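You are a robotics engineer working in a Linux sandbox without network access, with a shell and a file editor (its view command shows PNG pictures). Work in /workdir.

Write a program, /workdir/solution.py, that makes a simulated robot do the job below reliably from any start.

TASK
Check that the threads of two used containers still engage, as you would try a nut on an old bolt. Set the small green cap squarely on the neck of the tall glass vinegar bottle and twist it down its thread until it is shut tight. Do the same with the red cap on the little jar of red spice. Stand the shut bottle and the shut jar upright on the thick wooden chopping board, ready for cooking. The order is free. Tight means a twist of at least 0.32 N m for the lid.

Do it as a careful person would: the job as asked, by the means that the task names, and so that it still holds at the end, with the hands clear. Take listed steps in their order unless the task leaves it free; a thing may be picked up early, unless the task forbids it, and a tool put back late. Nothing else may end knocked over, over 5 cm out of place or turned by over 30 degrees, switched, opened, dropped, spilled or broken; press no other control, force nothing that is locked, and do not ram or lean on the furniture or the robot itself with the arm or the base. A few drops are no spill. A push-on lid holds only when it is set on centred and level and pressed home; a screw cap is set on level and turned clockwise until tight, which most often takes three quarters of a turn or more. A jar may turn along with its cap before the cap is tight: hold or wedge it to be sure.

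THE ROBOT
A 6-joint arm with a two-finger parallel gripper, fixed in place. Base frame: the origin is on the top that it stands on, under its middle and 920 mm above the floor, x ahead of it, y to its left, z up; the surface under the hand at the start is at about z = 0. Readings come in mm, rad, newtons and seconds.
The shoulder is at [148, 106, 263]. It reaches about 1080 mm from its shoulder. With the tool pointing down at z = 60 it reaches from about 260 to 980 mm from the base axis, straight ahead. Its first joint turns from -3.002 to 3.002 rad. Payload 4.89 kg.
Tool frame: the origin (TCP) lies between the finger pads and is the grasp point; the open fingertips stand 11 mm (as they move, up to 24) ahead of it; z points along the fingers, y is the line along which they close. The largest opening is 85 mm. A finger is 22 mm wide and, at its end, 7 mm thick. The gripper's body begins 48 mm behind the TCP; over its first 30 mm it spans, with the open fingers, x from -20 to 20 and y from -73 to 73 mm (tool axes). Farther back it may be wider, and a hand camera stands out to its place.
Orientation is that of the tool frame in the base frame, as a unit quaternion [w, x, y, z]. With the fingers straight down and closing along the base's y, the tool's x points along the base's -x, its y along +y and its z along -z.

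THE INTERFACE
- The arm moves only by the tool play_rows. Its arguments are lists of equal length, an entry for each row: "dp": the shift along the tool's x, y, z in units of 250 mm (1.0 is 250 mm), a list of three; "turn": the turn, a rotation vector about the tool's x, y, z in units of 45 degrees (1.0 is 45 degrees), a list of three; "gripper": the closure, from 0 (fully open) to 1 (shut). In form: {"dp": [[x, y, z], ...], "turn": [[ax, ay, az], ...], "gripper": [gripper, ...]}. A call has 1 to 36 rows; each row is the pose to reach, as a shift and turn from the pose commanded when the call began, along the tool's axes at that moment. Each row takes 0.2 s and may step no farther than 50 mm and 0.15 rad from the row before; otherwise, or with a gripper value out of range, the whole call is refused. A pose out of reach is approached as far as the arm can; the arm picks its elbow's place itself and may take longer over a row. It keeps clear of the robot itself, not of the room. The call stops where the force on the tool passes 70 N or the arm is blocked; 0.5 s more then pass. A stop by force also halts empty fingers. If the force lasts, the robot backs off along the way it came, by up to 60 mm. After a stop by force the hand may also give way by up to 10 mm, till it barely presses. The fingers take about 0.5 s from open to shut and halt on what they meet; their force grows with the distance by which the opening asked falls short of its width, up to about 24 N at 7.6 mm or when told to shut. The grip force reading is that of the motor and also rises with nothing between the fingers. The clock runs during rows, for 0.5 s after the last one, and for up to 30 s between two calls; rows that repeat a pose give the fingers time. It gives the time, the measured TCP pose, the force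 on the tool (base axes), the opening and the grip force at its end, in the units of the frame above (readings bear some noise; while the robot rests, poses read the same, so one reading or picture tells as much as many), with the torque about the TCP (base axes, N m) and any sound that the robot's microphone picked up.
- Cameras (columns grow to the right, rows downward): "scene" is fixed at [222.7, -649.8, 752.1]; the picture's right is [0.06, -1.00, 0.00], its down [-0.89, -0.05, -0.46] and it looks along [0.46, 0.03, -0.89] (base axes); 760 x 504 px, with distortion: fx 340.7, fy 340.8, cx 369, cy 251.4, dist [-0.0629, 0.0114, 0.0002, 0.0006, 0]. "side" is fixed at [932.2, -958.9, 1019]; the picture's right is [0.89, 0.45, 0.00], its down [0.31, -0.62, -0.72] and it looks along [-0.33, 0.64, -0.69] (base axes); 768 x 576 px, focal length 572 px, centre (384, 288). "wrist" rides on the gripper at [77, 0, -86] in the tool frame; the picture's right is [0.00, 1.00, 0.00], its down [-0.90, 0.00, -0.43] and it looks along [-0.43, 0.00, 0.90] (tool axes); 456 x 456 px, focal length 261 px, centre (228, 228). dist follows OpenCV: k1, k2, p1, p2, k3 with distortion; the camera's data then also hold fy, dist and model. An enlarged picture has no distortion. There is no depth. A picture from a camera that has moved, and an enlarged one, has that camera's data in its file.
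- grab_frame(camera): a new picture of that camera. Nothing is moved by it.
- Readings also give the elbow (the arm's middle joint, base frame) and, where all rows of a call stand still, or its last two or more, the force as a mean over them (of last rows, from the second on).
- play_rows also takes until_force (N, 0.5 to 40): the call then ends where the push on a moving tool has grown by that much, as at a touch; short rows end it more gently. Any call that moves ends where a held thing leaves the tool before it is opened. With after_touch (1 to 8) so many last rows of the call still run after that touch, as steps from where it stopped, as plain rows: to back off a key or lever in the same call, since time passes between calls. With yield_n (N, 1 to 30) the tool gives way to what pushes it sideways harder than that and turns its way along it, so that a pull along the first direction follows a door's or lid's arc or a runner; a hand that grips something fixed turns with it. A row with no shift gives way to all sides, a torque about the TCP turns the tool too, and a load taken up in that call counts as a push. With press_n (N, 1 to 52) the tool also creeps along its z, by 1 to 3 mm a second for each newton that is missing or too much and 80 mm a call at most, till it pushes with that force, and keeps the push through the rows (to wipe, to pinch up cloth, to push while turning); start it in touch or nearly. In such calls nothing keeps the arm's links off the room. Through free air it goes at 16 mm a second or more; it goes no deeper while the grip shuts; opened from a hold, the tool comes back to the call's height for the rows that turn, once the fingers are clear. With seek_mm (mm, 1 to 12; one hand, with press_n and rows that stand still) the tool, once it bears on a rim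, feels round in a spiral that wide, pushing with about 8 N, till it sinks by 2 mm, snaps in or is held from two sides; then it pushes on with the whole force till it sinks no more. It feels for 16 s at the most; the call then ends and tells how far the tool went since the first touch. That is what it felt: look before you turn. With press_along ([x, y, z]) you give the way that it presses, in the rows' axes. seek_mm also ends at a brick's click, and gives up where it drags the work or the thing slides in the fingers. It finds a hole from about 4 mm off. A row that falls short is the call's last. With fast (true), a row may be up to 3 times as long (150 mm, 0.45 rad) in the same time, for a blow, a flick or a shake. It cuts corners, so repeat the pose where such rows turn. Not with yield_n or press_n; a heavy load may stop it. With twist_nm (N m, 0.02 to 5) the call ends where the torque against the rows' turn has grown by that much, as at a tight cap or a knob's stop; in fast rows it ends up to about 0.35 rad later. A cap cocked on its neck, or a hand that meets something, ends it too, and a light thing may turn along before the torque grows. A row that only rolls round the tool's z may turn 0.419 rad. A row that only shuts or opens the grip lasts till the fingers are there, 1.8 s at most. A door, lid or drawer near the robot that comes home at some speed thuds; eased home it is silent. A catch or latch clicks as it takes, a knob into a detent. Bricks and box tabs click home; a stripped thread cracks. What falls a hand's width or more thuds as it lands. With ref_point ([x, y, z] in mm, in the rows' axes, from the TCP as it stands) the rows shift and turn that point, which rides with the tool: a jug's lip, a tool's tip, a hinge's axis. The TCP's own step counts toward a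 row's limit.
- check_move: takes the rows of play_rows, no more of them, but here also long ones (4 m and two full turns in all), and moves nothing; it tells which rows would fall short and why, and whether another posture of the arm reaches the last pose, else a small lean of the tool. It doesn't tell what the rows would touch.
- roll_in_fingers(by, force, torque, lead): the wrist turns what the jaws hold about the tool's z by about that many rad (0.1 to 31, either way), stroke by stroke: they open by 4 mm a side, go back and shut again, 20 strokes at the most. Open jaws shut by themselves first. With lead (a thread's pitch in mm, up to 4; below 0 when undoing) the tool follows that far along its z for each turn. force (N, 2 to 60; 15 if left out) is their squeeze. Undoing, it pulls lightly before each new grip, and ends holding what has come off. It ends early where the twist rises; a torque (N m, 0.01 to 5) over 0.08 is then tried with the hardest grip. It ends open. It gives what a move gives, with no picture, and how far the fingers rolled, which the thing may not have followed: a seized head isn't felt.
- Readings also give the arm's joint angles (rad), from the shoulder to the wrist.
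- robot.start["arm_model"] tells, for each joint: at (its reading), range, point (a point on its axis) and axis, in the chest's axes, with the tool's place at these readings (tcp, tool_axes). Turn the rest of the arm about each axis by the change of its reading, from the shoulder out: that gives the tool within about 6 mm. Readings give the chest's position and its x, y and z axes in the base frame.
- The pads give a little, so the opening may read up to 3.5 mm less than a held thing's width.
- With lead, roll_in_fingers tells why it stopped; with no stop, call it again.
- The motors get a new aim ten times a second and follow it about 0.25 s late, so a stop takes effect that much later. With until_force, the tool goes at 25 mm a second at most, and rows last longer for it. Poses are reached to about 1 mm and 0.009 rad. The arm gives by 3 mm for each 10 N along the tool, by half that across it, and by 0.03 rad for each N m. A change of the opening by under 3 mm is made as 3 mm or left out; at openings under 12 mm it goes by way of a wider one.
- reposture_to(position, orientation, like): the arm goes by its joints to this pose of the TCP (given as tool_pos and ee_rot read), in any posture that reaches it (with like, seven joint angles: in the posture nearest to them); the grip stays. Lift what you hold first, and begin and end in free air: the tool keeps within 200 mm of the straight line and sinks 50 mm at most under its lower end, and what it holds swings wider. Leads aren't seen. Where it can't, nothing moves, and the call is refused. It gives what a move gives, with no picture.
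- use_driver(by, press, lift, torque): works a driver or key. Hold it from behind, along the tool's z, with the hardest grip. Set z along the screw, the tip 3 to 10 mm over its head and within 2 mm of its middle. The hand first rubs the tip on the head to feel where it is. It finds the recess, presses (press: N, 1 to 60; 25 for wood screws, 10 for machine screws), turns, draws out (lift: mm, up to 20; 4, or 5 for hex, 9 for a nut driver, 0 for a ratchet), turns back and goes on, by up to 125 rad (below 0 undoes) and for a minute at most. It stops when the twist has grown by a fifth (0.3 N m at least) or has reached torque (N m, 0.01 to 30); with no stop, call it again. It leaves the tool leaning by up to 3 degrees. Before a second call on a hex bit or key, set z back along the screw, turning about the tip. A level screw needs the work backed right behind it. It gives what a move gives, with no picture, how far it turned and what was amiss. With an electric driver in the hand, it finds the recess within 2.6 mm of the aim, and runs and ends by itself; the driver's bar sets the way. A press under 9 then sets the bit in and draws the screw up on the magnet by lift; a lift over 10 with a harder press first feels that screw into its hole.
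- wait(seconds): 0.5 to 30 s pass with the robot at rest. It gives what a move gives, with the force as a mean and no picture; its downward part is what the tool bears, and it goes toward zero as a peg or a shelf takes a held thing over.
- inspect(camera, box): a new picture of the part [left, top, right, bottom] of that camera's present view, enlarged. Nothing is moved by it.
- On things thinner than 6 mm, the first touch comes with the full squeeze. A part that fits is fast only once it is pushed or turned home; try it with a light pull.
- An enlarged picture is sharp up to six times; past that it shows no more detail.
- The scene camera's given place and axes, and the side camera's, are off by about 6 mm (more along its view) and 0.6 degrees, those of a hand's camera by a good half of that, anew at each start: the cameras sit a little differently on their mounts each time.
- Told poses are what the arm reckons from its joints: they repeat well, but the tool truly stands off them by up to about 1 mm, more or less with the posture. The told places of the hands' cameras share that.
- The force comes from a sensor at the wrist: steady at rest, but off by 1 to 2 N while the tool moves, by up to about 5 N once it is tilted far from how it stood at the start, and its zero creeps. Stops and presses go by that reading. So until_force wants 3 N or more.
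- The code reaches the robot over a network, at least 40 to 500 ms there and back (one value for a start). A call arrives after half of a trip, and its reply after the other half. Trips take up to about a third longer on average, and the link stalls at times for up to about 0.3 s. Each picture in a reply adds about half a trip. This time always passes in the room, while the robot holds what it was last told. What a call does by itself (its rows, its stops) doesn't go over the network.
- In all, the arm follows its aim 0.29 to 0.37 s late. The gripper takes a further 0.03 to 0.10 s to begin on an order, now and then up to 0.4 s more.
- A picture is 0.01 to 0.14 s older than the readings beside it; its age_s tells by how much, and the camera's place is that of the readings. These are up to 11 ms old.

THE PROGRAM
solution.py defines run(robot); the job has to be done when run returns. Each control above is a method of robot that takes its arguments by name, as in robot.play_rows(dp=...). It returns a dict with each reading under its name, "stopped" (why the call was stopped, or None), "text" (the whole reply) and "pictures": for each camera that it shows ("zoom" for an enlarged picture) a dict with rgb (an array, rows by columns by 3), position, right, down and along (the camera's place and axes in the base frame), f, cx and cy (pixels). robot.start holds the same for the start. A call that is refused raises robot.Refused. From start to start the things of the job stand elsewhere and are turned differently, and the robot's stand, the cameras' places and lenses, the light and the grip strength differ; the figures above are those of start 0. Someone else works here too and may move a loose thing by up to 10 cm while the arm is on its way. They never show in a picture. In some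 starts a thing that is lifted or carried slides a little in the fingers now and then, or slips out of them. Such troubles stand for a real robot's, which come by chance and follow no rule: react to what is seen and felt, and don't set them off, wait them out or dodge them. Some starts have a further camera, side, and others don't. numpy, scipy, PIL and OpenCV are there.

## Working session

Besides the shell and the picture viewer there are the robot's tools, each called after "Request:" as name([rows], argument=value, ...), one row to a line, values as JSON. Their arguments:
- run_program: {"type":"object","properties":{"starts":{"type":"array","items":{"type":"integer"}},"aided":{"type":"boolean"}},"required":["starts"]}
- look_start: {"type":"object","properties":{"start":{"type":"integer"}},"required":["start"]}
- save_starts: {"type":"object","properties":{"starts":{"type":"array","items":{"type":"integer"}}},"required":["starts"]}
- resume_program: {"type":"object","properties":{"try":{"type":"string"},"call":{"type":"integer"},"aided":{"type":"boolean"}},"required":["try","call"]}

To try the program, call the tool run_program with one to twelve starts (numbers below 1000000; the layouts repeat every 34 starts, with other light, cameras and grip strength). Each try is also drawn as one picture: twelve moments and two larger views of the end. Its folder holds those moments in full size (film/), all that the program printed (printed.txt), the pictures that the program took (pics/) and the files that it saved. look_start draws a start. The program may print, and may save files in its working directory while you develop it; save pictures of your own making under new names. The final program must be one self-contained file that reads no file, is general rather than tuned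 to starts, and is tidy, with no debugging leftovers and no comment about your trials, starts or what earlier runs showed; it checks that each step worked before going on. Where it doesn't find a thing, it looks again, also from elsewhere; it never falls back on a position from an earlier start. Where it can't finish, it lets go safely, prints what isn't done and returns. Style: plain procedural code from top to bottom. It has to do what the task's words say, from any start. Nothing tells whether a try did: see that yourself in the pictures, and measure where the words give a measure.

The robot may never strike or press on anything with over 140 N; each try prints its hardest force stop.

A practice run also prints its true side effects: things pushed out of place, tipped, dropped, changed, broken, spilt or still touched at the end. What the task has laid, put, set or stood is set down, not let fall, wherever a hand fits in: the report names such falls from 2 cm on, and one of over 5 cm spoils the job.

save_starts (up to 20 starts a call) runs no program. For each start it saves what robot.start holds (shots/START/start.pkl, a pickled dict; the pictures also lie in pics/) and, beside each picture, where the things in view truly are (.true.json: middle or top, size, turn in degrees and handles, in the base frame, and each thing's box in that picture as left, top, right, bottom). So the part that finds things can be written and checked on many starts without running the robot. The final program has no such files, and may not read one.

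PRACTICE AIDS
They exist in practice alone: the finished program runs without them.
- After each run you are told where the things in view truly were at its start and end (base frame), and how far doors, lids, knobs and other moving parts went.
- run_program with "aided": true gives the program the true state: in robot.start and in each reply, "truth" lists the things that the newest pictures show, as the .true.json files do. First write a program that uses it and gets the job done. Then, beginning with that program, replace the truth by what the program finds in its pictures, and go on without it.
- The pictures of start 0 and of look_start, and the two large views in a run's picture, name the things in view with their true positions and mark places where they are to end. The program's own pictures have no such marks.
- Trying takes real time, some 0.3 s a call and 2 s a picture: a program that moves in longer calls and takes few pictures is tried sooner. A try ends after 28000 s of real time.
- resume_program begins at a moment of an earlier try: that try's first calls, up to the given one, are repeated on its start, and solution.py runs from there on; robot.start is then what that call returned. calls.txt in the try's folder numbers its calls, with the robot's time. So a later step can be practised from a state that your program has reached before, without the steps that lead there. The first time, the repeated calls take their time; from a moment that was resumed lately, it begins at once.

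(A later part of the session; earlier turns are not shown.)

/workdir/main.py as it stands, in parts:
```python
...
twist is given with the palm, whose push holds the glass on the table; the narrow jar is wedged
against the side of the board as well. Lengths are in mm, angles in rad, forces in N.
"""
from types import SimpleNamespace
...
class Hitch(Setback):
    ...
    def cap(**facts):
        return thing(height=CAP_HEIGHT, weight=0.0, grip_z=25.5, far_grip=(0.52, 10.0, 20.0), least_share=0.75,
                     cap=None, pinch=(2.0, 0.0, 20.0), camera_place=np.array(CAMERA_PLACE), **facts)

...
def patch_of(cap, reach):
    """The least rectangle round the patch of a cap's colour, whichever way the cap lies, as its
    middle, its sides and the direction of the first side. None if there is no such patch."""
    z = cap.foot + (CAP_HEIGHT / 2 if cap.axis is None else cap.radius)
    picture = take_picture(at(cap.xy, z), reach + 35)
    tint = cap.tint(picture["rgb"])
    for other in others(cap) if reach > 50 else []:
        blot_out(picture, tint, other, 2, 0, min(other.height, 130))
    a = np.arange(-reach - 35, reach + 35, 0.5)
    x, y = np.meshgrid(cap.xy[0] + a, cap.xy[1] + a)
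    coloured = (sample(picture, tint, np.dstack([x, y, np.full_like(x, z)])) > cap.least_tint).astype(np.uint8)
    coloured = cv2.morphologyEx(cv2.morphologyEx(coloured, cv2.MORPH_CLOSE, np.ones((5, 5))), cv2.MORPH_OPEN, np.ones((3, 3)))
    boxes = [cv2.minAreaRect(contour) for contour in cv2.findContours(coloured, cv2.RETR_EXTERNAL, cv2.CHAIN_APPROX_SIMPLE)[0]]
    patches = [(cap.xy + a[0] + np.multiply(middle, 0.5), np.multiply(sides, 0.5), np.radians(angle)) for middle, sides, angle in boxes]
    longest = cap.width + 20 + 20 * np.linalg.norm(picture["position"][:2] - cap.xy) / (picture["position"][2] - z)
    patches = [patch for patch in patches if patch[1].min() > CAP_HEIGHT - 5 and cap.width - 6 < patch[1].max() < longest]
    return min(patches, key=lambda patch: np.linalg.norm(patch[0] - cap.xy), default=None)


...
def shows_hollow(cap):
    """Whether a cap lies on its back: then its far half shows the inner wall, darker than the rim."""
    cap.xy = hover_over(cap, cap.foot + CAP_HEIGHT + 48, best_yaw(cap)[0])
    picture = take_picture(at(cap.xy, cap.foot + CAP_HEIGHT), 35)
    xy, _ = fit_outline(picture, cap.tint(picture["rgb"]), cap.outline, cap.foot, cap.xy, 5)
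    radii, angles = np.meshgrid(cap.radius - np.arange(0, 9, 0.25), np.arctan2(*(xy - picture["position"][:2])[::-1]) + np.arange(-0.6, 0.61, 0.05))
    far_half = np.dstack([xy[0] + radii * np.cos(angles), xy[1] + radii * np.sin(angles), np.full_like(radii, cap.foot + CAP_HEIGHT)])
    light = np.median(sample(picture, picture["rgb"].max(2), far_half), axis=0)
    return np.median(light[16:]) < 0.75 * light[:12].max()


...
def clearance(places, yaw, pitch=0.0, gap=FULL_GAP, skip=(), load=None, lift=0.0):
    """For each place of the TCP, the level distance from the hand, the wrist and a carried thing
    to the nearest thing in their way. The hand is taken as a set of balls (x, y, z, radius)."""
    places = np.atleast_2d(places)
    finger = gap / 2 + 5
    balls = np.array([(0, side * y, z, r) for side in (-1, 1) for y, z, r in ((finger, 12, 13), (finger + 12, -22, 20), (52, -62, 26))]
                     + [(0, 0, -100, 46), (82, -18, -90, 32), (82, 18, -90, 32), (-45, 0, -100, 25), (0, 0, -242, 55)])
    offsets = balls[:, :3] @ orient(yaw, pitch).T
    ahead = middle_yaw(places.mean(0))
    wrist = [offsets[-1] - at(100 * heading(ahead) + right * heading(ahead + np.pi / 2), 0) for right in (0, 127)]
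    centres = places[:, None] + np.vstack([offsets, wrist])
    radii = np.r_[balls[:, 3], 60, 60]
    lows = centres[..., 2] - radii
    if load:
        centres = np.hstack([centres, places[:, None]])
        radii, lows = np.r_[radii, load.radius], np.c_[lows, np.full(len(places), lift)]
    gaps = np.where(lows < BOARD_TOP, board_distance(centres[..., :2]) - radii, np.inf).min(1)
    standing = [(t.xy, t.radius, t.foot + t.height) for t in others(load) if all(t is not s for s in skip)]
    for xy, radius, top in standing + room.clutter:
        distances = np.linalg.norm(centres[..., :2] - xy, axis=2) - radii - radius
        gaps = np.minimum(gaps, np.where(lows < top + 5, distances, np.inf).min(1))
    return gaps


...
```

Request:
run_program(starts=[0,2,10,13,11,6,17,23,29,3,25,33], aided=true)

```text
start 0: the program ran to its end; ended at 262 s after 161 calls; force stops 0; side effects: none; picture: runs/057_start0/film.png
truly, at the start (base frame, mm): vinegar bottle middle [1021.0, 5.0, 117.0], turned 128.0 degrees; spice jar middle [573.0, -82.0, 50.0], turned 140.0 degrees; chopping board middle [322.0, -460.0, 20.0], turned 180.0 degrees; peeled potato middle [469.0, -340.0, 63.0], turned -161.0 degrees; lid middle [680.0, -100.0, 9.0], turned 180.0 degrees
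truly, at the end (base frame, mm): vinegar bottle middle [1021.0, 5.0, 117.0], turned 128.0 degrees; spice jar middle [573.0, -82.0, 50.0], turned 140.0 degrees; chopping board middle [322.0, -460.0, 20.0], turned 180.0 degrees; lid middle [651.0, 29.0, 9.0], turned 116.0 degrees; lid middle [680.0, -100.0, 9.0], turned 180.0 degrees; cloth drawer middle [750.0, -110.0, -139.0], slid to 0.0 (shut 0.0, open 350.0); peeled potato middle [469.0, -340.0, 63.0], turned -161.0 degrees
truly, parts that move: cloth drawer slides from 0 (shut) to 350 (open) mm: 0 at the start, 0 to 0 on the way, 0 at the end

start 2: the program ran to its end; ended at 199 s after 134 calls; force stops 0; side effects: none; picture: runs/057_start2/film.png
truly, at the start (base frame, mm): vinegar bottle middle [960.0, 85.0, 117.0], turned -79.0 degrees; spice jar middle [675.0, 52.0, 50.0], turned 156.0 degrees; chopping board middle [422.0, -410.0, 20.0], turned 180.0 degrees
truly, at the end (base frame, mm): vinegar bottle middle [960.0, 85.0, 117.0], turned -79.0 degrees; spice jar middle [675.0, 52.0, 50.0], turned 156.0 degrees; chopping board middle [422.0, -410.0, 20.0], turned 180.0 degrees; lid middle [651.0, -69.0, 9.0], turned 127.0 degrees; lid middle [530.0, -50.0, 9.0], turned 180.0 degrees; peeled potato middle [569.0, -290.0, 63.0], turned -161.0 degrees; woven placemat middle [853.0, -391.0, 1.0], its own corners [[1048.0, -151.0, 1.0], [658.0, -151.0, 1.0], [658.0, -631.0, 1.0], [1048.0, -631.0, 1.0]], 100% lying open; glass water bowl middle [432.0, -410.0, 83.0], turned -180.0 degrees

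start 10: the program ran to its end; ended at 215 s after 133 calls; force stops 0; side effects: none; picture: runs/057_start10/film.png
truly, at the start (base frame, mm): vinegar bottle middle [1067.0, 6.0, 117.0], turned 110.0 degrees; spice jar middle [617.0, 103.0, 50.0], turned -18.0 degrees; chopping board middle [422.0, -410.0, 20.0], turned 180.0 degrees
truly, at the end (base frame, mm): vinegar bottle middle [1067.0, 6.0, 117.0], turned 110.0 degrees; spice jar middle [617.0, 103.0, 50.0], turned -18.0 degrees; chopping board middle [422.0, -410.0, 20.0], turned 180.0 degrees; lid middle [552.0, -50.0, 9.0], turned 150.0 degrees; lid middle [780.0, -50.0, 9.0], turned 180.0 degrees; peeled potato middle [569.0, -290.0, 63.0], turned -161.0 degrees; glass water bowl middle [432.0, -410.0, 83.0], turned -180.0 degrees

start 13: the program ran to its end; ended at 244 s after 162 calls; force stops 0; side effects: none; picture: runs/057_start13/film.png
truly, at the start (base frame, mm): vinegar bottle middle [1027.0, -16.0, 117.0], turned 85.0 degrees; spice jar middle [844.0, 12.0, 50.0], turned -18.0 degrees; chopping board middle [422.0, -460.0, 20.0], turned 180.0 degrees; lid middle [530.0, -100.0, 9.0], turned 180.0 degrees; peeled potato middle [569.0, -340.0, 63.0], turned -161.0 degrees
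truly, at the end (base frame, mm): vinegar bottle middle [1027.0, -16.0, 117.0], turned 85.0 degrees; spice jar middle [844.0, 12.0, 50.0], turned -18.0 degrees; chopping board middle [422.0, -460.0, 20.0], turned 180.0 degrees; lid middle [690.0, -50.0, 9.0], turned 77.0 degrees; lid middle [530.0, -100.0, 9.0], turned 180.0 degrees; peeled potato middle [569.0, -340.0, 63.0], turned -161.0 degrees; woven placemat middle [853.0, -441.0, 1.0], its own corners [[1048.0, -201.0, 1.0], [658.0, -201.0, 1.0], [658.0, -681.0, 1.0], [1048.0, -681.0, 1.0]], 100% lying open

start 11: the program ran to its end; ended at 318 s after 202 calls; force stops 0; side effects: none; picture: runs/057_start11/film.png
truly, at the start (base frame, mm): vinegar bottle middle [789.0, -9.0, 117.0], turned 53.0 degrees; spice jar middle [573.0, -185.0, 50.0], turned -62.0 degrees; chopping board middle [422.0, -460.0, 20.0], turned 180.0 degrees; glass water bowl middle [432.0, -460.0, 83.0], turned -180.0 degrees; potato middle [95.0, -448.0, 88.0], turned -85.0 degrees; potato middle [84.0, -375.0, 72.0], turned 136.0 degrees
truly, at the end (base frame, mm): vinegar bottle middle [789.0, -9.0, 117.0], turned 53.0 degrees; spice jar middle [457.0, -289.0, 90.0], turned 170.0 degrees; chopping board middle [421.0, -462.0, 20.0], turned -180.0 degrees; lid middle [457.0, -289.0, 135.0], turned 16.0 degrees; peeled potato middle [568.0, -343.0, 63.0], turned -161.0 degrees; glass water bowl middle [431.0, -462.0, 83.0], turned -180.0 degrees
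Trying again: the spice jar slipped out of the fingers
DEV ABORT

start 6: the program ran to its end; ended at 300 s after 189 calls; force stops 0; side effects: none; picture: runs/057_start6/film.png
truly, at the start (base frame, mm): vinegar bottle middle [1058.0, -44.0, 117.0], turned -76.0 degrees; spice jar middle [636.0, -157.0, 50.0], turned 154.0 degrees; chopping board middle [422.0, -460.0, 20.0], turned 180.0 degrees; glass water bowl middle [432.0, -460.0, 83.0], turned -180.0 degrees; peeled potato middle [569.0, -340.0, 63.0], turned -161.0 degrees
truly, at the end (base frame, mm): vinegar bottle middle [1058.0, -44.0, 117.0], turned -76.0 degrees; spice jar middle [466.0, -293.0, 90.0], turned 15.0 degrees; chopping board middle [421.0, -463.0, 20.0], turned -180.0 degrees; lid middle [466.0, -293.0, 135.0], turned -97.0 degrees; peeled potato middle [569.0, -345.0, 63.0], turned -161.0 degrees; glass water bowl middle [431.0, -463.0, 83.0], turned -180.0 degrees
truly, parts that move: cloth drawer slides from 0 (shut) to 350 (open) mm: 0 at the start, 0 to 0 on the way, 0 at the end
Trying again: the spice jar slipped out of the fingers
DEV ABORT

start 17: the program ran to its end; ended at 569 s after 350 calls; force stops 0; side effects: spice jar tipped; picture: runs/057_start17/film.png
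truly, at the start (base frame, mm): vinegar bottle middle [925.0, 39.0, 117.0], turned -15.0 degrees; spice jar middle [635.0, -75.0, 50.0], turned 155.0 degrees; chopping board middle [372.0, -460.0, 20.0], turned 180.0 degrees; peeled potato middle [519.0, -340.0, 63.0], turned -161.0 degrees; glass water bowl middle [382.0, -460.0, 83.0], turned 180.0 degrees
truly, at the end (base frame, mm): vinegar bottle middle [925.0, 39.0, 117.0], turned -15.0 degrees; spice jar middle [270.0, -84.0, 22.0], turned 109.0 degrees; chopping board middle [371.0, -462.0, 20.0], turned -180.0 degrees; lid middle [730.0, -100.0, 9.0], turned 180.0 degrees
Trying again: the spice jar slipped out of the fingers
Trying again: a move fell short (out of reach)
Trying again: a move fell short (out of reach)
Trying again: a move fell short (out of reach)
Trying again: a move fell short (out of reach)
Trying again: a move fell short (out of reach)
DEV ABORT

start 23: the program ran to its end; ended at 382 s after 253 calls; force stops 0; side effects: none; picture: runs/057_start23/film.png
truly, at the start (base frame, mm): vinegar bottle middle [1087.0, -119.0, 117.0], turned 16.0 degrees; spice jar middle [623.0, -53.0, 50.0], turned 103.0 degrees; chopping board middle [422.0, -460.0, 20.0], turned 180.0 degrees
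truly, at the end (base frame, mm): vinegar bottle middle [1087.0, -119.0, 117.0], turned 16.0 degrees; spice jar middle [454.0, -293.0, 90.0], turned 52.0 degrees; chopping board middle [421.0, -462.0, 20.0], turned -180.0 degrees; lid middle [454.0, -293.0, 135.0], turned -63.0 degrees; peeled potato middle [568.0, -342.0, 63.0], turned -161.0 degrees; glass water bowl middle [431.0, -462.0, 83.0], turned -180.0 degrees
truly, parts that move: cloth drawer slides from 0 (shut) to 350 (open) mm: 0 at the start, 0 to 0 on the way, 0 at the end
Trying again: the spice jar slipped out of the fingers
DEV ABORT

start 29: the program ran to its end; ended at 314 s after 177 calls; force stops 0; side effects: none; picture: runs/057_start29/film.png
truly, at the start (base frame, mm): vinegar bottle middle [914.0, -141.0, 117.0], turned 71.0 degrees; spice jar middle [476.0, -53.0, 50.0], turned 88.0 degrees; chopping board middle [472.0, -460.0, 20.0], turned 180.0 degrees; lid middle [580.0, -100.0, 9.0], turned 180.0 degrees
truly, at the end (base frame, mm): vinegar bottle middle [914.0, -141.0, 117.0], turned 71.0 degrees; spice jar middle [551.0, -289.0, 90.0], turned -76.0 degrees; chopping board middle [471.0, -462.0, 20.0], turned -180.0 degrees; lid middle [551.0, -289.0, 135.0], turned 141.0 degrees; peeled potato middle [620.0, -345.0, 63.0], turned -161.0 degrees; glass water bowl middle [481.0, -462.0, 83.0], turned -180.0 degrees
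Trying again: the spice jar slipped out of the fingers
DEV ABORT

start 3: the program ran to its end; ended at 382 s after 249 calls; force stops 0; side effects: none; picture: runs/057_start3/film.png
truly, at the start (base frame, mm): vinegar bottle middle [922.0, -94.0, 117.0], turned 154.0 degrees; spice jar middle [425.0, -10.0, 50.0], turned -149.0 degrees; chopping board middle [372.0, -460.0, 20.0], turned 180.0 degrees; lid middle [480.0, -100.0, 9.0], turned 180.0 degrees; peeled potato middle [519.0, -340.0, 63.0], turned -161.0 degrees
truly, at the end (base frame, mm): vinegar bottle middle [922.0, -94.0, 117.0], turned 154.0 degrees; spice jar middle [415.0, -294.0, 90.0], turned 111.0 degrees; chopping board middle [371.0, -463.0, 20.0], turned -180.0 degrees; lid middle [415.0, -294.0, 135.0], turned -125.0 degrees; peeled potato middle [519.0, -345.0, 63.0], turned -161.0 degrees; glass water bowl middle [381.0, -463.0, 83.0], turned -180.0 degrees
truly, parts that move: cloth drawer slides from 0 (shut) to 350 (open) mm: 0 at the start, 0 to 0 on the way, 0 at the end; food box drawer slides from 0 (shut) to 350 (open) mm: 0 at the start, 0 to 0 on the way, 0 at the end
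Trying again: the spice jar slipped out of the fingers
DEV ABORT

start 25: the program ran to its end; ended at 336 s after 195 calls; force stops 0; side effects: none; picture: runs/057_start25/film.png
truly, at the start (base frame, mm): vinegar bottle middle [1024.0, -146.0, 117.0], turned -15.0 degrees; spice jar middle [410.0, -58.0, 50.0], turned -12.0 degrees; chopping board middle [422.0, -460.0, 20.0], turned 180.0 degrees; glass water bowl middle [432.0, -460.0, 83.0], turned -180.0 degrees
truly, at the end (base frame, mm): vinegar bottle middle [1024.0, -146.0, 117.0], turned -15.0 degrees; spice jar middle [463.0, -290.0, 90.0], turned -167.0 degrees; chopping board middle [421.0, -462.0, 20.0], turned -180.0 degrees; lid middle [463.0, -290.0, 135.0], turned 48.0 degrees; peeled potato middle [568.0, -342.0, 63.0], turned -161.0 degrees; glass water bowl middle [431.0, -462.0, 83.0], turned -180.0 degrees
Trying again: the spice jar slipped out of the fingers
DEV ABORT

start 33: the program ran to its end; ended at 352 s after 234 calls; force stops 0; side effects: none; picture: runs/057_start33/film.png
truly, at the start (base frame, mm): vinegar bottle middle [1071.0, -11.0, 117.0], turned 150.0 degrees; spice jar middle [565.0, 28.0, 50.0], turned -5.0 degrees; chopping board middle [372.0, -460.0, 20.0], turned 180.0 degrees; lid middle [730.0, -100.0, 9.0], turned 180.0 degrees; lid middle [480.0, -100.0, 9.0], turned 180.0 degrees
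truly, at the end (base frame, mm): vinegar bottle middle [1071.0, -11.0, 117.0], turned 150.0 degrees; spice jar middle [409.0, -292.0, 90.0], turned -129.0 degrees; chopping board middle [371.0, -462.0, 20.0], turned -180.0 degrees; lid middle [409.0, -292.0, 135.0], turned -58.0 degrees; peeled potato middle [518.0, -343.0, 63.0], turned -161.0 degrees; glass water bowl middle [381.0, -462.0, 83.0], turned -180.0 degrees
Trying again: the spice jar slipped out of the fingers
DEV ABORT
```

```bash
cd /workdir; for s in 11 6 17 23 29 3 25 33; do echo "== $s"; ./lg $s . 400 | sed -n '/FAULT/,$p' | grep -E "fit_bands reach (80|30)|roll_cl|SETB|!!|quarter|FINI|fetch" | cut -c1-150 | head -12; done; for s in 0 2 10 13; do echo "== $s"; ./lg $s "FAULT|quarter|hollow|FINI|SETB" 130; done
```

```text
== 11
 514 157 stand_on_board SETBACK Setback the spice jar slipped out of the fingers
 603 176 fit_bands reach 80 [390.8 -239.6] axis 42 score 1.00 foot 0 z 335 | jar [423, -211, 50] t0 cap [423, -211, 95]
 741 FINISHED spice jar True
== 6
 532 146 stand_on_board SETBACK Setback the spice jar slipped out of the fingers
 619 165 fit_bands reach 80 [470.6 -251.2] axis 60 score 1.00 foot 0 z 335 | jar [492, -213, 50] t0 cap [492, -213, 95]
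 753 FINISHED spice jar True
== 17
 587 158 stand_on_board SETBACK Setback the spice jar slipped out of the fingers
 690 180 fit_bands reach 80 [268. -83.] axis 21 score 2.39 foot 0 z 335 | jar [270, -84, 22] t90 cap [227, -98, 22]
 712 184 roll_clear [269. -84.] jar [270, -84, 22] t90 cap [227, -98, 22]
 754 191 fit_bands reach 30 [267. -86.] axis 18 score 2.73 foot 0 z 335 | jar [270, -84, 22] t90 cap [227, -98, 22]
 761 192 hover_over SETBACK Setback a move fell short (out of reach)
 761 192 stand_up SETBACK Setback a move fell short (out of reach)
 847 212 fit_bands reach 80 [268.2 -82.8] axis 21 score 2.54 foot 0 z 335 | jar [270, -84, 22] t90 cap [227, -98, 22]
 868 216 roll_clear [268.2 -83.8] jar [270, -84, 22] t90 cap [227, -98, 22]
 955 232 fit_bands reach 30 [267.2 -85.8] axis 18 score 2.73 foot 0 z 335 | jar [270, -84, 22] t90 cap [227, -98, 22]
 961 233 hover_over SETBACK Setback a move fell short (out of reach)
 961 233 stand_up SETBACK Setback a move fell short (out of reach)
1055 254 fit_bands reach 80 [269.6 -84.6] axis 15 score 2.37 foot 0 z 335 | jar [270, -84, 22] t90 cap [227, -98, 22]
== 23
 467 146 stand_on_board SETBACK Setback the spice jar slipped out of the fingers
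 529 166 fit_bands reach 80 [562.8 -218.2] axis 192 score 2.64 foot 0 z 335 | jar [559, -217, 21] t90 cap [603, -208, 21]
 608 180 fit_bands reach 30 [558.8 -201.2] axis 192 score 2.82 foot 0 z 335 | jar [555, -199, 22] t90 cap [599, -190, 22]
 675 190 fit_bands reach 30 [553.8 -177.2] axis 192 score 2.85 foot 0 z 335 | jar [551, -176, 22] t90 cap [594, -167, 22]
 675 190 roll_clear [553.8 -177.2] jar [551, -176, 22] t90 cap [594, -167, 22]
 708 196 fit_bands reach 30 [551.8 -175.2] axis 192 score 2.70 foot 0 z 335 | jar [551, -176, 22] t90 cap [594, -167, 22]
 824 223 quarter_turn fallen jar [591.4 -71.1] {'centre': [590, -71, 50], 'tilt': 0}
 944 FINISHED spice jar True
== 29
 664 154 stand_on_board SETBACK Setback the spice jar slipped out of the fingers
 715 173 fit_bands reach 80 [530. -320.] axis 57 score 1.00 foot 40 z 375 | jar [551, -289, 90] t0 cap [551, -289, 135]
 731 FINISHED spice jar True
== 3
 548 151 stand_on_board SETBACK Setback the spice jar slipped out of the fingers
 638 172 fit_bands reach 80 [351.2 -166. ] axis 276 score 2.47 foot 0 z 335 | jar [351, -171, 22] t90 cap [348, -126, 22]
 665 177 roll_clear [352.2 -167. ] jar [351, -171, 22] t90 cap [348, -126, 22]
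 691 182 fit_bands reach 30 [353.2 -170. ] axis 276 score 2.42 foot 0 z 335 | jar [351, -171, 22] t90 cap [348, -126, 22]
 713 187 fit_bands reach 30 [351.2 -170. ] axis 273 score 2.41 foot 0 z 335 | jar [351, -171, 22] t90 cap [348, -126, 22]
 794 206 fit_bands reach 30 [495.4 -41.5] axis 336 score 2.56 foot 0 z 335 | jar [495, -42, 22] t90 cap [455, -23, 22]
 856 219 quarter_turn fallen jar [493.4 -43.5] {'centre': [492, -42, 50], 'tilt': 0}
 980 FINISHED spice jar True
== 25
 559 150 stand_on_board SETBACK Setback the spice jar slipped out of the fingers
 663 171 fit_bands reach 80 [413.8 -229.8] axis 60 score 1.00 foot 0 z 335 | jar [433, -195, 50] t0 cap [433, -195, 95]
 793 FINISHED spice jar True
== 33
 517 148 stand_on_board SETBACK Setback the spice jar slipped out of the fingers
 587 167 fit_bands reach 80 [516. -80.8] axis 291 score 2.54 foot 0 z 335 | jar [517, -83, 22] t90 cap [500, -41, 22]
 608 171 roll_clear [517. -81.8] jar [517, -83, 22] t90 cap [500, -41, 22]
 642 177 fit_bands reach 30 [515. -80.8] axis 291 score 2.64 foot 0 z 335 | jar [517, -83, 22] t90 cap [500, -41, 22]
 760 202 quarter_turn fallen jar [511.3 -48.7] {'centre': [511, -48, 50], 'tilt': 0}
 902 FINISHED spice jar True
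== 0
 130 53 quarter_turn red cap [650.5 30.7] {'centre': [651, 34, 20], 'tilt': 90}
 134 FAULT flipped
 208 91 quarter_turn red cap [650.2 30.3] {'centre': [651, 30, 9], 'tilt': 180}
 236 104 shows_hollow True tilt 180
 310 138 quarter_turn red cap [649.5 30. ] {'centre': [650, 32, 20], 'tilt': 90}
 344 148 quarter_turn red cap [649.5 30. ] {'centre': [651, 29, 9], 'tilt': 0}
 365 161 shows_hollow False tilt 0
 365 FINISHED
== 2
 126 56 quarter_turn green cap [650.5 -70.4] {'centre': [651, -69, 16], 'tilt': 90}
 149 66 quarter_turn green cap [650.5 -70.4] {'centre': [651, -70, 9], 'tilt': 180}
 154 FAULT flipped
 169 78 shows_hollow True tilt 180
 247 112 quarter_turn green cap [650.6 -69.8] {'centre': [650, -71, 16], 'tilt': 90}
 278 122 quarter_turn green cap [650.6 -69.8] {'centre': [651, -69, 9], 'tilt': 0}
 299 134 shows_hollow False tilt 0
 299 FINISHED
== 10
 124 55 quarter_turn red cap [549.8 -49.9] {'centre': [550, -45, 19], 'tilt': 90}
 151 65 quarter_turn red cap [549.8 -49.9] {'centre': [551, -50, 9], 'tilt': 180}
 156 FAULT flipped
 175 77 shows_hollow True tilt 180
 253 111 quarter_turn red cap [550.2 -49.7] {'centre': [549, -50, 20], 'tilt': 90}
 287 121 quarter_turn red cap [550.2 -49.7] {'centre': [552, -50, 9], 'tilt': 0}
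 311 133 shows_hollow False tilt 0
 311 FINISHED
== 13
 130 54 quarter_turn green cap [689.7 -50. ] {'centre': [689, -52, 16], 'tilt': 90}
 134 FAULT flipped
 204 94 quarter_turn green cap [689.1 -50. ] {'centre': [690, -50, 9], 'tilt': 180}
 227 106 shows_hollow True tilt 180
 305 140 quarter_turn green cap [690.6 -50.2] {'centre': [700, -56, 16], 'tilt': 90}
 334 150 quarter_turn green cap [690.6 -50.2] {'centre': [690, -50, 9], 'tilt': 0}
 353 162 shows_hollow False tilt 0
 353 FINISHED
```

```bash
cd /workdir; python -m pyflakes main.py 2>&1 | head; awk 'length > 135 {print FILENAME": "FNR": "length}' main.py; diff main_v5.py main.py | grep '^>' | cut -c3- | sed -n 1,75p; sed -n 24,40p main.py
```

```text
python3.13: No module named pyflakes
main.py: 336: 136
main.py: 640: 148
PINCH_PITCHES = (np.pi / 6, -np.pi / 3)   # a quarter turn that keeps the camera off the table
    A far grip is the hand's lean, the height that it aims at and how far short of that the TCP stays.
    A pinch is where in the tool's frame a thing is held to be turned over. The jar on its side is
    known by bands (red or not, radius, distances from its foot, degrees from its upper side)."""
                     cap=None, pinch=(2.0, 0.0, 20.0), camera_place=np.array(CAMERA_PLACE), **facts)
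    room.lying = thing(name="fallen jar", cap=None, radius=55.0, width=43, height=43.0, weight=1.5, grip_z=28.0,
                       far_grip=(0.52, 21.5, 10.0), pinch=(0.0, 0.0, 8.0), least_share=0.62,
                       bands=[(1, 19.6, (90, 95, 100), (-60, -20, 20, 60)), (-1, 15, (78, 81), (-40, 0, 40)),
                              (1, 21.5, (61, 66), (-60, -20, 20, 60)), (1, 21.5, (5, 7), (-60, -20, 20, 60)),
                              (-1, 26, range(7, 100, 10), (-90, 90))])
    room.things = [red, green, room.jar, room.bottle, room.lying]
def fit_bands(lying, reach):
    """Where the jar on its side fits best, the way its foot points, and how well it fits."""
    picture = take_picture(at(lying.xy, lying.foot + 30), reach + 60)
    red = cv2.GaussianBlur((redness(picture["rgb"]) > room.jar.cap.least_tint).astype(np.float32), (0, 0),
                           1.2 * picture["f"] / (picture["position"][2] - lying.foot))
    marks = np.array([(room.jar.height / 2 - h, r * np.sin(a), lying.width / 2 + r * np.cos(a), sign / len(heights) / len(degrees))
                      for sign, r, heights, degrees in lying.bands for h in heights for a in np.radians(degrees)])
    centres = np.insert(square_of(lying.xy, reach, max(1.0, reach / 50)), 2, lying.foot, axis=1)
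    axes = np.radians(np.arange(0, 360, 3.0))
    scores = np.array([sample(picture, red, centres[:, None] + Rotation.from_euler("z", axis).apply(marks[:, :3])) @ marks[:, 3]
                       for axis in axes])
    axis, centre = np.unravel_index(scores.argmax(), scores.shape)
    return centres[centre, :2], axes[axis], scores.max() / 3


    if thing is room.lying:
        xy, thing.axis, share = fit_bands(thing, reach)
        return xy if share > (least_share or thing.least_share) else None
    elif thing is room.lying:
        z, kernel = 25, ring_kernel(0, 19)
    cells = np.dstack([GRID_X, GRID_Y])
    top = seen & (board_distance(cells) < -15)
    if room.lying.xy is not None:
        top &= np.linalg.norm(cells - room.lying.xy, axis=2) > room.lying.radius
    if room.jar.capped and not arm.held:
        guess_place(room.lying, pictures, reds)
        see_if_jar_lies()


def see_if_jar_lies():
    """Settle whether the shut jar stands or lies on its side. Only from above do the two look unlike."""
    lying = room.lying
    for reach in (80, 20):
        if lying.xy is None or is_far(lying):
            lying.xy = None
            return
        lying.foot = BOARD_TOP * (board_distance(lying.xy) < 0)
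        travel(at(lying.xy, TRAVEL_Z + lying.foot), middle_yaw(lying.xy) + 1.5)
        lying.xy = sight(lying, reach)
    if lying.xy is not None:
        room.jar.xy = None
    return float(np.clip(yaw - np.copysign(np.pi, yaw - middle), middle - ROLL, middle + ROLL))
    needed = [vessel, vessel.cap] if vessel.cap and not vessel.capped else [vessel]
    if vessel is not room.bottle:
def pinch_pose(thing, place, yaw, pitch):
    return place - orient(yaw, pitch) @ thing.pinch, yaw, pitch
def turning_spot(thing):
    """A free spot and a yaw at which the hand has room there to lie over both ways. The bottle is
    moved if it leaves none."""
    for _ in range(3):
        for swing in (0.0, 0.4, -0.4, 0.8, -0.8):
            for spot in free_spots(thing, 480 + 110 * min(swing, 0)):
                yaw = middle_yaw(spot) + swing
                beyond = spot + np.outer(np.arange(0, 160, 20), heading(yaw))
                poses = [pinch_pose(thing, at(spot, thing.height / 2), yaw, pitch) for pitch in (0.0, -0.5, *PINCH_PITCHES)]
                if (np.linalg.norm(spot) < 700 and room.bare[cell_of(beyond)].min() > 25
                        and all(clearance(*pose, gap=thing.width + 22, skip=[thing])[0] > 20 for pose in poses)):
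                    return spot, yaw
        if room.bottle.foot > 0 or not fetch(room.bottle):
            break
    raise Setback(f"there is no room to turn the {thing.name} over")
def lay_at(thing, grip_yaw, spot, yaw):
    """Take a fallen thing to a spot on the table, low if the way is clear."""
    take(thing, grip_yaw)
          ((640, 60, 470), 0.0, 0.2), ((600, -170, 470), 0.0, 0.1), ((790, -150, 470), 0.0, 0.4),
          ((820, 60, 470), 0.0, 0.45)]

# The job
BOARD_LENGTH, BOARD_DEPTH, BOARD_TOP = 440.0, 429.0, 40.0
CAP_HEIGHT = 18.0
THREAD_DROP = 3.0       # how far a cap sinks from the start of its thread to its seat
HOVER = 19.0            # glass is carried this close above what it stands on
PALM_PUSH, WEDGE_PUSH = 51.0, 16.0
PALM_CANT = 0.035       # the palm bears on the side of the cap away from the board, so the jar cannot tip
PINCH_PITCHES = (np.pi / 6, -np.pi / 3)   # a quarter turn that keeps the camera off the table
TIGHT = 0.44            # N m, with a margin over the 0.32 asked for
ATTEMPTS, TWISTS = 8, 3  # tries for a vessel, and of them with the palm

# A plan of the work top
CELL = 3.0
GRID_X, GRID_Y = np.meshgrid(np.arange(0.0, 1260, CELL), np.arange(-750.0, 300, CELL))
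```

```bash
cd /workdir; python - <<'EOF'
s = open('main.py').read()
def rep(a, b, n=1):
    global s
    assert s.count(a) == n, (a, s.count(a))
    s = s.replace(a, b)
rep('''    balls = np.array([(0, side * y, z, r) for side in (-1, 1) for y, z, r in ((finger, 12, 13), (finger + 12, -22, 20), (52, -62, 26))]
''', '''    balls = np.array([(0, side * y, z, r) for side in (-1, 1)
                      for y, z, r in ((finger, 12, 13), (finger + 12, -22, 20), (52, -62, 26))]
''', s.count('''    balls = np.array([(0, side * y, z, r) for side in (-1, 1) for y'''))
rep('''    patches = [(cap.xy + a[0] + np.multiply(middle, 0.5), np.multiply(sides, 0.5), np.radians(angle)) for middle, sides, angle in boxes]
''', '''    patches = [(cap.xy + a[0] + np.multiply(middle, 0.5), np.multiply(sides, 0.5), np.radians(angle))
               for middle, sides, angle in boxes]
''')
rep('''    radii, angles = np.meshgrid(cap.radius - np.arange(0, 9, 0.25), np.arctan2(*(xy - picture["position"][:2])[::-1]) + np.arange(-0.6, 0.61, 0.05))
''', '''    away = np.arctan2(*(xy - picture["position"][:2])[::-1])
    radii, angles = np.meshgrid(cap.radius - np.arange(0, 9, 0.25), away + np.arange(-0.6, 0.61, 0.05))
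''')
rep('''against the side of the board as well. Lengths are in mm, angles in rad, forces in N.
''', '''against the side of the board as well. A cap or the shut jar that falls is turned upright again.
Lengths are in mm, angles in rad, forces in N.
''')
open('main.py', 'w').write(s)
import ast
t = ast.parse(s)
names = [n.id for n in ast.walk(t) if isinstance(n, ast.Name) and isinstance(n.ctx, ast.Load)]
defs = [n.name for n in t.body if isinstance(n, (ast.FunctionDef, ast.ClassDef))] + [x.id for n in t.body if isinstance(n, ast.Assign) for tg in n.targets for x in ast.walk(tg) if isinstance(x, ast.Name)]
print('unused', [d for d in defs if d not in names])
import builtins
stored = {n.id for n in ast.walk(t) if isinstance(n, ast.Name) and isinstance(n.ctx, ast.Store)} | {a.arg for n in ast.walk(t) if isinstance(n, ast.arguments) for a in n.args + [x for x in (n.vararg, n.kwarg) if x]} | {n.name for n in ast.walk(t) if isinstance(n, (ast.FunctionDef, ast.ClassDef, ast.ExceptHandler))}
print('undefined', {n for n in names if n not in stored and not hasattr(builtins, n)})
EOF
cp main.py main_v6.py; cp main.py solution.py; python -c "import solution"; wc -l solution.py
```

```text
unused ['run']
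undefined {'np', 'cv2', 'Rotation', 'SimpleNamespace'}
1287 solution.py
```

Request:
run_program(starts=[160,161,162,163,164,165,166,167,168,169,170,171])

```text
start 160: the program ran to its end; ended at 444 s after 284 calls; force stops 0; side effects: none; picture: runs/058_start160/film.png
truly, at the start (base frame, mm): vinegar bottle middle [1013.0, -138.0, 117.0], turned -50.0 degrees; spice jar middle [519.0, -35.0, 50.0], turned -52.0 degrees; chopping board middle [422.0, -460.0, 20.0], turned 180.0 degrees; lid middle [530.0, -100.0, 9.0], turned 180.0 degrees; peeled potato middle [569.0, -340.0, 63.0], turned -161.0 degrees
truly, at the end (base frame, mm): vinegar bottle middle [348.0, -302.0, 157.0], turned -114.0 degrees; spice jar middle [457.0, -289.0, 90.0], turned 161.0 degrees; chopping board middle [421.0, -463.0, 20.0], turned -180.0 degrees; lid middle [348.0, -302.0, 268.0], turned -13.0 degrees; lid middle [457.0, -289.0, 135.0], turned -150.0 degrees; peeled potato middle [567.0, -343.0, 63.0], turned -161.0 degrees; glass water bowl middle [431.0, -463.0, 83.0], turned -180.0 degrees
The spice jar is shut tight and stands on the board.
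The vinegar bottle is shut tight and stands on the board.

start 161: the program ran to its end; ended at 398 s after 278 calls; force stops 0; side effects: none; picture: runs/058_start161/film.png
truly, at the start (base frame, mm): vinegar bottle middle [1024.0, -146.0, 117.0], turned -15.0 degrees; spice jar middle [410.0, -58.0, 50.0], turned -12.0 degrees; chopping board middle [422.0, -460.0, 20.0], turned 180.0 degrees; lid middle [530.0, -100.0, 9.0], turned 180.0 degrees; peeled potato middle [569.0, -340.0, 63.0], turned -161.0 degrees
truly, at the end (base frame, mm): vinegar bottle middle [354.0, -305.0, 157.0], turned -75.0 degrees; spice jar middle [454.0, -289.0, 90.0], turned -144.0 degrees; chopping board middle [421.0, -462.0, 20.0], turned -180.0 degrees; lid middle [354.0, -305.0, 268.0], turned -14.0 degrees; lid middle [454.0, -289.0, 135.0], turned 145.0 degrees; peeled potato middle [568.0, -342.0, 63.0], turned -161.0 degrees; glass water bowl middle [431.0, -462.0, 83.0], turned -180.0 degrees
The spice jar is shut tight and stands on the board.
The vinegar bottle is shut tight and stands on the board.

start 162: the program ran to its end; ended at 535 s after 276 calls; force stops 0; side effects: none; picture: runs/058_start162/film.png
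truly, at the start (base frame, mm): vinegar bottle middle [1093.0, -22.0, 117.0], turned 104.0 degrees; spice jar middle [520.0, 103.0, 50.0], turned -91.0 degrees; chopping board middle [422.0, -410.0, 20.0], turned 180.0 degrees; glass water bowl middle [432.0, -410.0, 83.0], turned -180.0 degrees; peeled potato middle [569.0, -290.0, 63.0], turned -161.0 degrees
truly, at the end (base frame, mm): vinegar bottle middle [350.0, -251.0, 157.0], turned 47.0 degrees; spice jar middle [451.0, -238.0, 90.0], turned 128.0 degrees; chopping board middle [421.0, -412.0, 20.0], turned -180.0 degrees; lid middle [350.0, -251.0, 268.0], turned -6.0 degrees; lid middle [451.0, -238.0, 135.0], turned -104.0 degrees; peeled potato middle [568.0, -292.0, 63.0], turned -161.0 degrees; glass water bowl middle [431.0, -412.0, 83.0], turned -180.0 degrees
truly, parts that move: cloth drawer slides from 0 (shut) to 350 (open) mm: 0 at the start, 0 to 0 on the way, 0 at the end
The spice jar is shut tight and stands on the board.
The vinegar bottle is shut tight and stands on the board.

start 163: the program ran to its end; ended at 465 s after 286 calls; force stops 0; side effects: none; picture: runs/058_start163/film.png
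truly, at the start (base frame, mm): vinegar bottle middle [811.0, -65.0, 117.0], turned -157.0 degrees; spice jar middle [484.0, 29.0, 50.0], turned -149.0 degrees; chopping board middle [372.0, -410.0, 20.0], turned 180.0 degrees
truly, at the end (base frame, mm): vinegar bottle middle [295.0, -252.0, 157.0], turned 141.0 degrees; spice jar middle [405.0, -238.0, 90.0], turned 68.0 degrees; chopping board middle [371.0, -412.0, 20.0], turned -180.0 degrees; lid middle [295.0, -252.0, 268.0], turned -28.0 degrees; lid middle [405.0, -238.0, 135.0], turned -126.0 degrees; peeled potato middle [517.0, -292.0, 63.0], turned -161.0 degrees; glass water bowl middle [381.0, -412.0, 83.0], turned -180.0 degrees
The spice jar is shut tight and stands on the board.
The vinegar bottle is shut tight and stands on the board.

start 164: the program ran to its end; ended at 562 s after 376 calls; force stops 1, the hardest at 70 N; side effects: none; picture: runs/058_start164/film.png
truly, at the start (base frame, mm): vinegar bottle middle [921.0, 33.0, 117.0], turned 170.0 degrees; spice jar middle [667.0, -6.0, 50.0], turned -71.0 degrees; chopping board middle [372.0, -460.0, 20.0], turned 180.0 degrees; lid middle [480.0, -100.0, 9.0], turned 180.0 degrees; lid middle [730.0, -100.0, 9.0], turned 180.0 degrees
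truly, at the end (base frame, mm): vinegar bottle middle [301.0, -301.0, 157.0], turned 107.0 degrees; spice jar middle [401.0, -285.0, 90.0], turned 105.0 degrees; chopping board middle [371.0, -463.0, 20.0], turned -180.0 degrees; lid middle [301.0, -301.0, 268.0], turned 7.0 degrees; lid middle [401.0, -285.0, 135.0], turned -115.0 degrees; peeled potato middle [518.0, -343.0, 63.0], turned -161.0 degrees; glass water bowl middle [381.0, -462.0, 83.0], turned -180.0 degrees
Trying again: the red cap slipped out of the fingers
The spice jar is shut tight and stands on the board.
The vinegar bottle is shut tight and stands on the board.

start 165: the program ran to its end; ended at 438 s after 284 calls; force stops 0; side effects: none; picture: runs/058_start165/film.png
truly, at the start (base frame, mm): vinegar bottle middle [914.0, -141.0, 117.0], turned 71.0 degrees; spice jar middle [476.0, -53.0, 50.0], turned 88.0 degrees; chopping board middle [472.0, -460.0, 20.0], turned 180.0 degrees; glass water bowl middle [482.0, -460.0, 83.0], turned -180.0 degrees; peeled potato middle [619.0, -340.0, 63.0], turned -161.0 degrees; lid middle [580.0, -100.0, 9.0], turned 180.0 degrees; potato middle [134.0, -375.0, 72.0], turned 136.0 degrees; potato middle [145.0, -448.0, 88.0], turned -85.0 degrees
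truly, at the end (base frame, mm): vinegar bottle middle [403.0, -303.0, 157.0], turned 9.0 degrees; spice jar middle [504.0, -289.0, 90.0], turned -49.0 degrees; chopping board middle [471.0, -462.0, 20.0], turned -180.0 degrees; lid middle [403.0, -303.0, 268.0], turned 7.0 degrees; lid middle [504.0, -289.0, 135.0], turned 76.0 degrees; peeled potato middle [618.0, -342.0, 63.0], turned -161.0 degrees; glass water bowl middle [481.0, -462.0, 83.0], turned -180.0 degrees
The spice jar is shut tight and stands on the board.
The vinegar bottle is shut tight and stands on the board.

start 166: the program ran to its end; ended at 395 s after 271 calls; force stops 0; side effects: none; picture: runs/058_start166/film.png
truly, at the start (base frame, mm): vinegar bottle middle [940.0, -140.0, 117.0], turned -64.0 degrees; spice jar middle [691.0, 76.0, 50.0], turned -101.0 degrees; chopping board middle [472.0, -460.0, 20.0], turned 180.0 degrees
truly, at the end (base frame, mm): vinegar bottle middle [406.0, -302.0, 157.0], turned -126.0 degrees; spice jar middle [506.0, -290.0, 90.0], turned 135.0 degrees; chopping board middle [471.0, -462.0, 20.0], turned -180.0 degrees; lid middle [406.0, -302.0, 268.0], turned 2.0 degrees; lid middle [506.0, -290.0, 135.0], turned -46.0 degrees; peeled potato middle [620.0, -344.0, 63.0], turned -161.0 degrees; glass water bowl middle [481.0, -462.0, 83.0], turned -180.0 degrees
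The spice jar is shut tight and stands on the board.
The vinegar bottle is shut tight and stands on the board.

start 167: the program ran to its end; ended at 408 s after 254 calls; force stops 0; side effects: none; picture: runs/058_start167/film.png
truly, at the start (base frame, mm): vinegar bottle middle [740.0, 20.0, 117.0], turned -131.0 degrees; spice jar middle [704.0, -149.0, 50.0], turned -74.0 degrees; chopping board middle [422.0, -460.0, 20.0], turned 180.0 degrees
truly, at the end (base frame, mm): vinegar bottle middle [347.0, -302.0, 157.0], turned 168.0 degrees; spice jar middle [456.0, -288.0, 90.0], turned 163.0 degrees; chopping board middle [422.0, -461.0, 20.0], turned -180.0 degrees; lid middle [347.0, -302.0, 268.0], turned 6.0 degrees; lid middle [456.0, -288.0, 135.0], turned -60.0 degrees; peeled potato middle [568.0, -341.0, 63.0], turned -161.0 degrees; glass water bowl middle [432.0, -461.0, 83.0], turned -180.0 degrees
truly, parts that move: cloth drawer slides from 0 (shut) to 350 (open) mm: 0 at the start, 0 to 0 on the way, 0 at the end
The spice jar is shut tight and stands on the board.
The vinegar bottle is shut tight and stands on the board.

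start 168: the program ran to its end; ended at 413 s after 280 calls; force stops 0; side effects: none; picture: runs/058_start168/film.png
truly, at the start (base frame, mm): vinegar bottle middle [755.0, 40.0, 117.0], turned -102.0 degrees; spice jar middle [547.0, -58.0, 50.0], turned -90.0 degrees; chopping board middle [372.0, -460.0, 20.0], turned 180.0 degrees
truly, at the end (base frame, mm): vinegar bottle middle [303.0, -301.0, 157.0], turned -155.0 degrees; spice jar middle [402.0, -290.0, 90.0], turned 160.0 degrees; chopping board middle [372.0, -461.0, 20.0], turned -180.0 degrees; lid middle [303.0, -301.0, 268.0], turned -108.0 degrees; lid middle [402.0, -290.0, 135.0], turned -49.0 degrees; peeled potato middle [520.0, -343.0, 63.0], turned -161.0 degrees; glass water bowl middle [382.0, -461.0, 83.0], turned -180.0 degrees
The spice jar is shut tight and stands on the board.
The vinegar bottle is shut tight and stands on the board.

start 169: the program ran to its end; ended at 430 s after 278 calls; force stops 0; side effects: none; picture: runs/058_start169/film.png
truly, at the start (base frame, mm): vinegar bottle middle [1071.0, -11.0, 117.0], turned 150.0 degrees; spice jar middle [565.0, 28.0, 50.0], turned -5.0 degrees; chopping board middle [372.0, -460.0, 20.0], turned 180.0 degrees; lid middle [480.0, -100.0, 9.0], turned 180.0 degrees
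truly, at the end (base frame, mm): vinegar bottle middle [305.0, -303.0, 157.0], turned 90.0 degrees; spice jar middle [415.0, -291.0, 90.0], turned -146.0 degrees; chopping board middle [371.0, -462.0, 20.0], turned -180.0 degrees; lid middle [305.0, -303.0, 268.0], turned 6.0 degrees; lid middle [415.0, -291.0, 135.0], turned -73.0 degrees; peeled potato middle [520.0, -344.0, 63.0], turned -161.0 degrees; glass water bowl middle [381.0, -462.0, 83.0], turned -180.0 degrees
The spice jar is shut tight and stands on the board.
The vinegar bottle is shut tight and stands on the board.

start 170: the program ran to its end; ended at 621 s after 369 calls; force stops 2, the hardest at 79 N; side effects: none; picture: runs/058_start170/film.png
truly, at the start (base frame, mm): vinegar bottle middle [1021.0, 5.0, 117.0], turned 128.0 degrees; spice jar middle [573.0, -82.0, 50.0], turned 140.0 degrees; chopping board middle [322.0, -460.0, 20.0], turned 180.0 degrees
truly, at the end (base frame, mm): vinegar bottle middle [271.0, -303.0, 157.0], turned 73.0 degrees; spice jar middle [351.0, -292.0, 90.0], turned -113.0 degrees; chopping board middle [320.0, -466.0, 20.0], turned -180.0 degrees; lid middle [271.0, -303.0, 268.0], turned 11.0 degrees; lid middle [351.0, -292.0, 135.0], turned 115.0 degrees; peeled potato middle [466.0, -346.0, 63.0], turned -161.0 degrees; glass water bowl middle [330.0, -465.0, 83.0], turned -180.0 degrees
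Trying again: the cap of the spice jar is not tight yet
The spice jar is shut tight and stands on the board.
The vinegar bottle is shut tight and stands on the board.

start 171: the program ran to its end; ended at 447 s after 276 calls; force stops 0; side effects: none; picture: runs/058_start171/film.png
truly, at the start (base frame, mm): vinegar bottle middle [896.0, -61.0, 117.0], turned -171.0 degrees; spice jar middle [667.0, 4.0, 50.0], turned 143.0 degrees; chopping board middle [422.0, -460.0, 20.0], turned 180.0 degrees; lid middle [530.0, -100.0, 9.0], turned 180.0 degrees; peeled potato middle [569.0, -340.0, 63.0], turned -161.0 degrees
truly, at the end (base frame, mm): vinegar bottle middle [352.0, -301.0, 157.0], turned 131.0 degrees; spice jar middle [462.0, -289.0, 90.0], turned 10.0 degrees; chopping board middle [422.0, -461.0, 20.0], turned -180.0 degrees; lid middle [352.0, -301.0, 268.0], turned -7.0 degrees; lid middle [462.0, -289.0, 135.0], turned -58.0 degrees; peeled potato middle [570.0, -343.0, 63.0], turned -161.0 degrees; glass water bowl middle [432.0, -461.0, 83.0], turned -180.0 degrees
truly, parts that move: cloth drawer slides from 0 (shut) to 350 (open) mm: 0 at the start, 0 to 0 on the way, 0 at the end
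The spice jar is shut tight and stands on the board.
The vinegar bottle is shut tight and stands on the board.
```

```bash
cd /workdir; cat turned.py
```

```text
import glob, json, sys, numpy as np
# start: (bottle0, jar0, bottle1, jar1, green1, red1)
R={136:(128,140,71,-15,11,-154),137:(-171,143,131,40,-7,-27),138:(-79,156,-136,9,-1,-73),139:(154,-149,97,73,12,-163),140:(167,92,101,-53,-3,-78),
141:(-124,37,173,-107,-12,-67),142:(-76,154,-139,26,-11,-92),143:(-65,133,-123,-47,-7,-105),144:(64,120,9,1,-11,-50),145:(69,126,13,-17,-3,-137),146:(110,-18,51,-170,-7,-74),147:(53,-62,-10,159,-37,11)}
for s,(b0,j0,b1,j1,g1,r1) in R.items():
    J=[json.load(open(f)) for f in sorted(glob.glob(f'runs/051_start{s}/pics/*_zoom.json'))]
    C=[j for j in J if j['position'][2]<122 and j['along'][2]<-.88]
    f0,cy0=C[0]['f'],C[0]['cy']
    H=[(j['position'][2],np.degrees(np.arctan2(j['right'][1],j['right'][0]))) for j in J if abs(j['f']-f0)<25 and abs(j['cy']-cy0)<16 and j['along'][2]<-.88 and (j['position'][2]<122 or 185<j['position'][2]<220 or 318<j['position'][2]<352)]
    groups=[]
    for z,y in H:
        if z<120: groups.append([(z,y)])
        elif groups: groups[-1].append((z,y))
    out=[]
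    for g,(v0,v1,c1) in zip(groups,((j0,j1,r1),(b0,b1,g1))):
        rel0=180+g[1][1]-g[0][1]-v0
        out.append(round((rel0-(c1-v1))%360))
    print(s,len(groups),[len(g) for g in groups],'jar, bottle turned',out)
```

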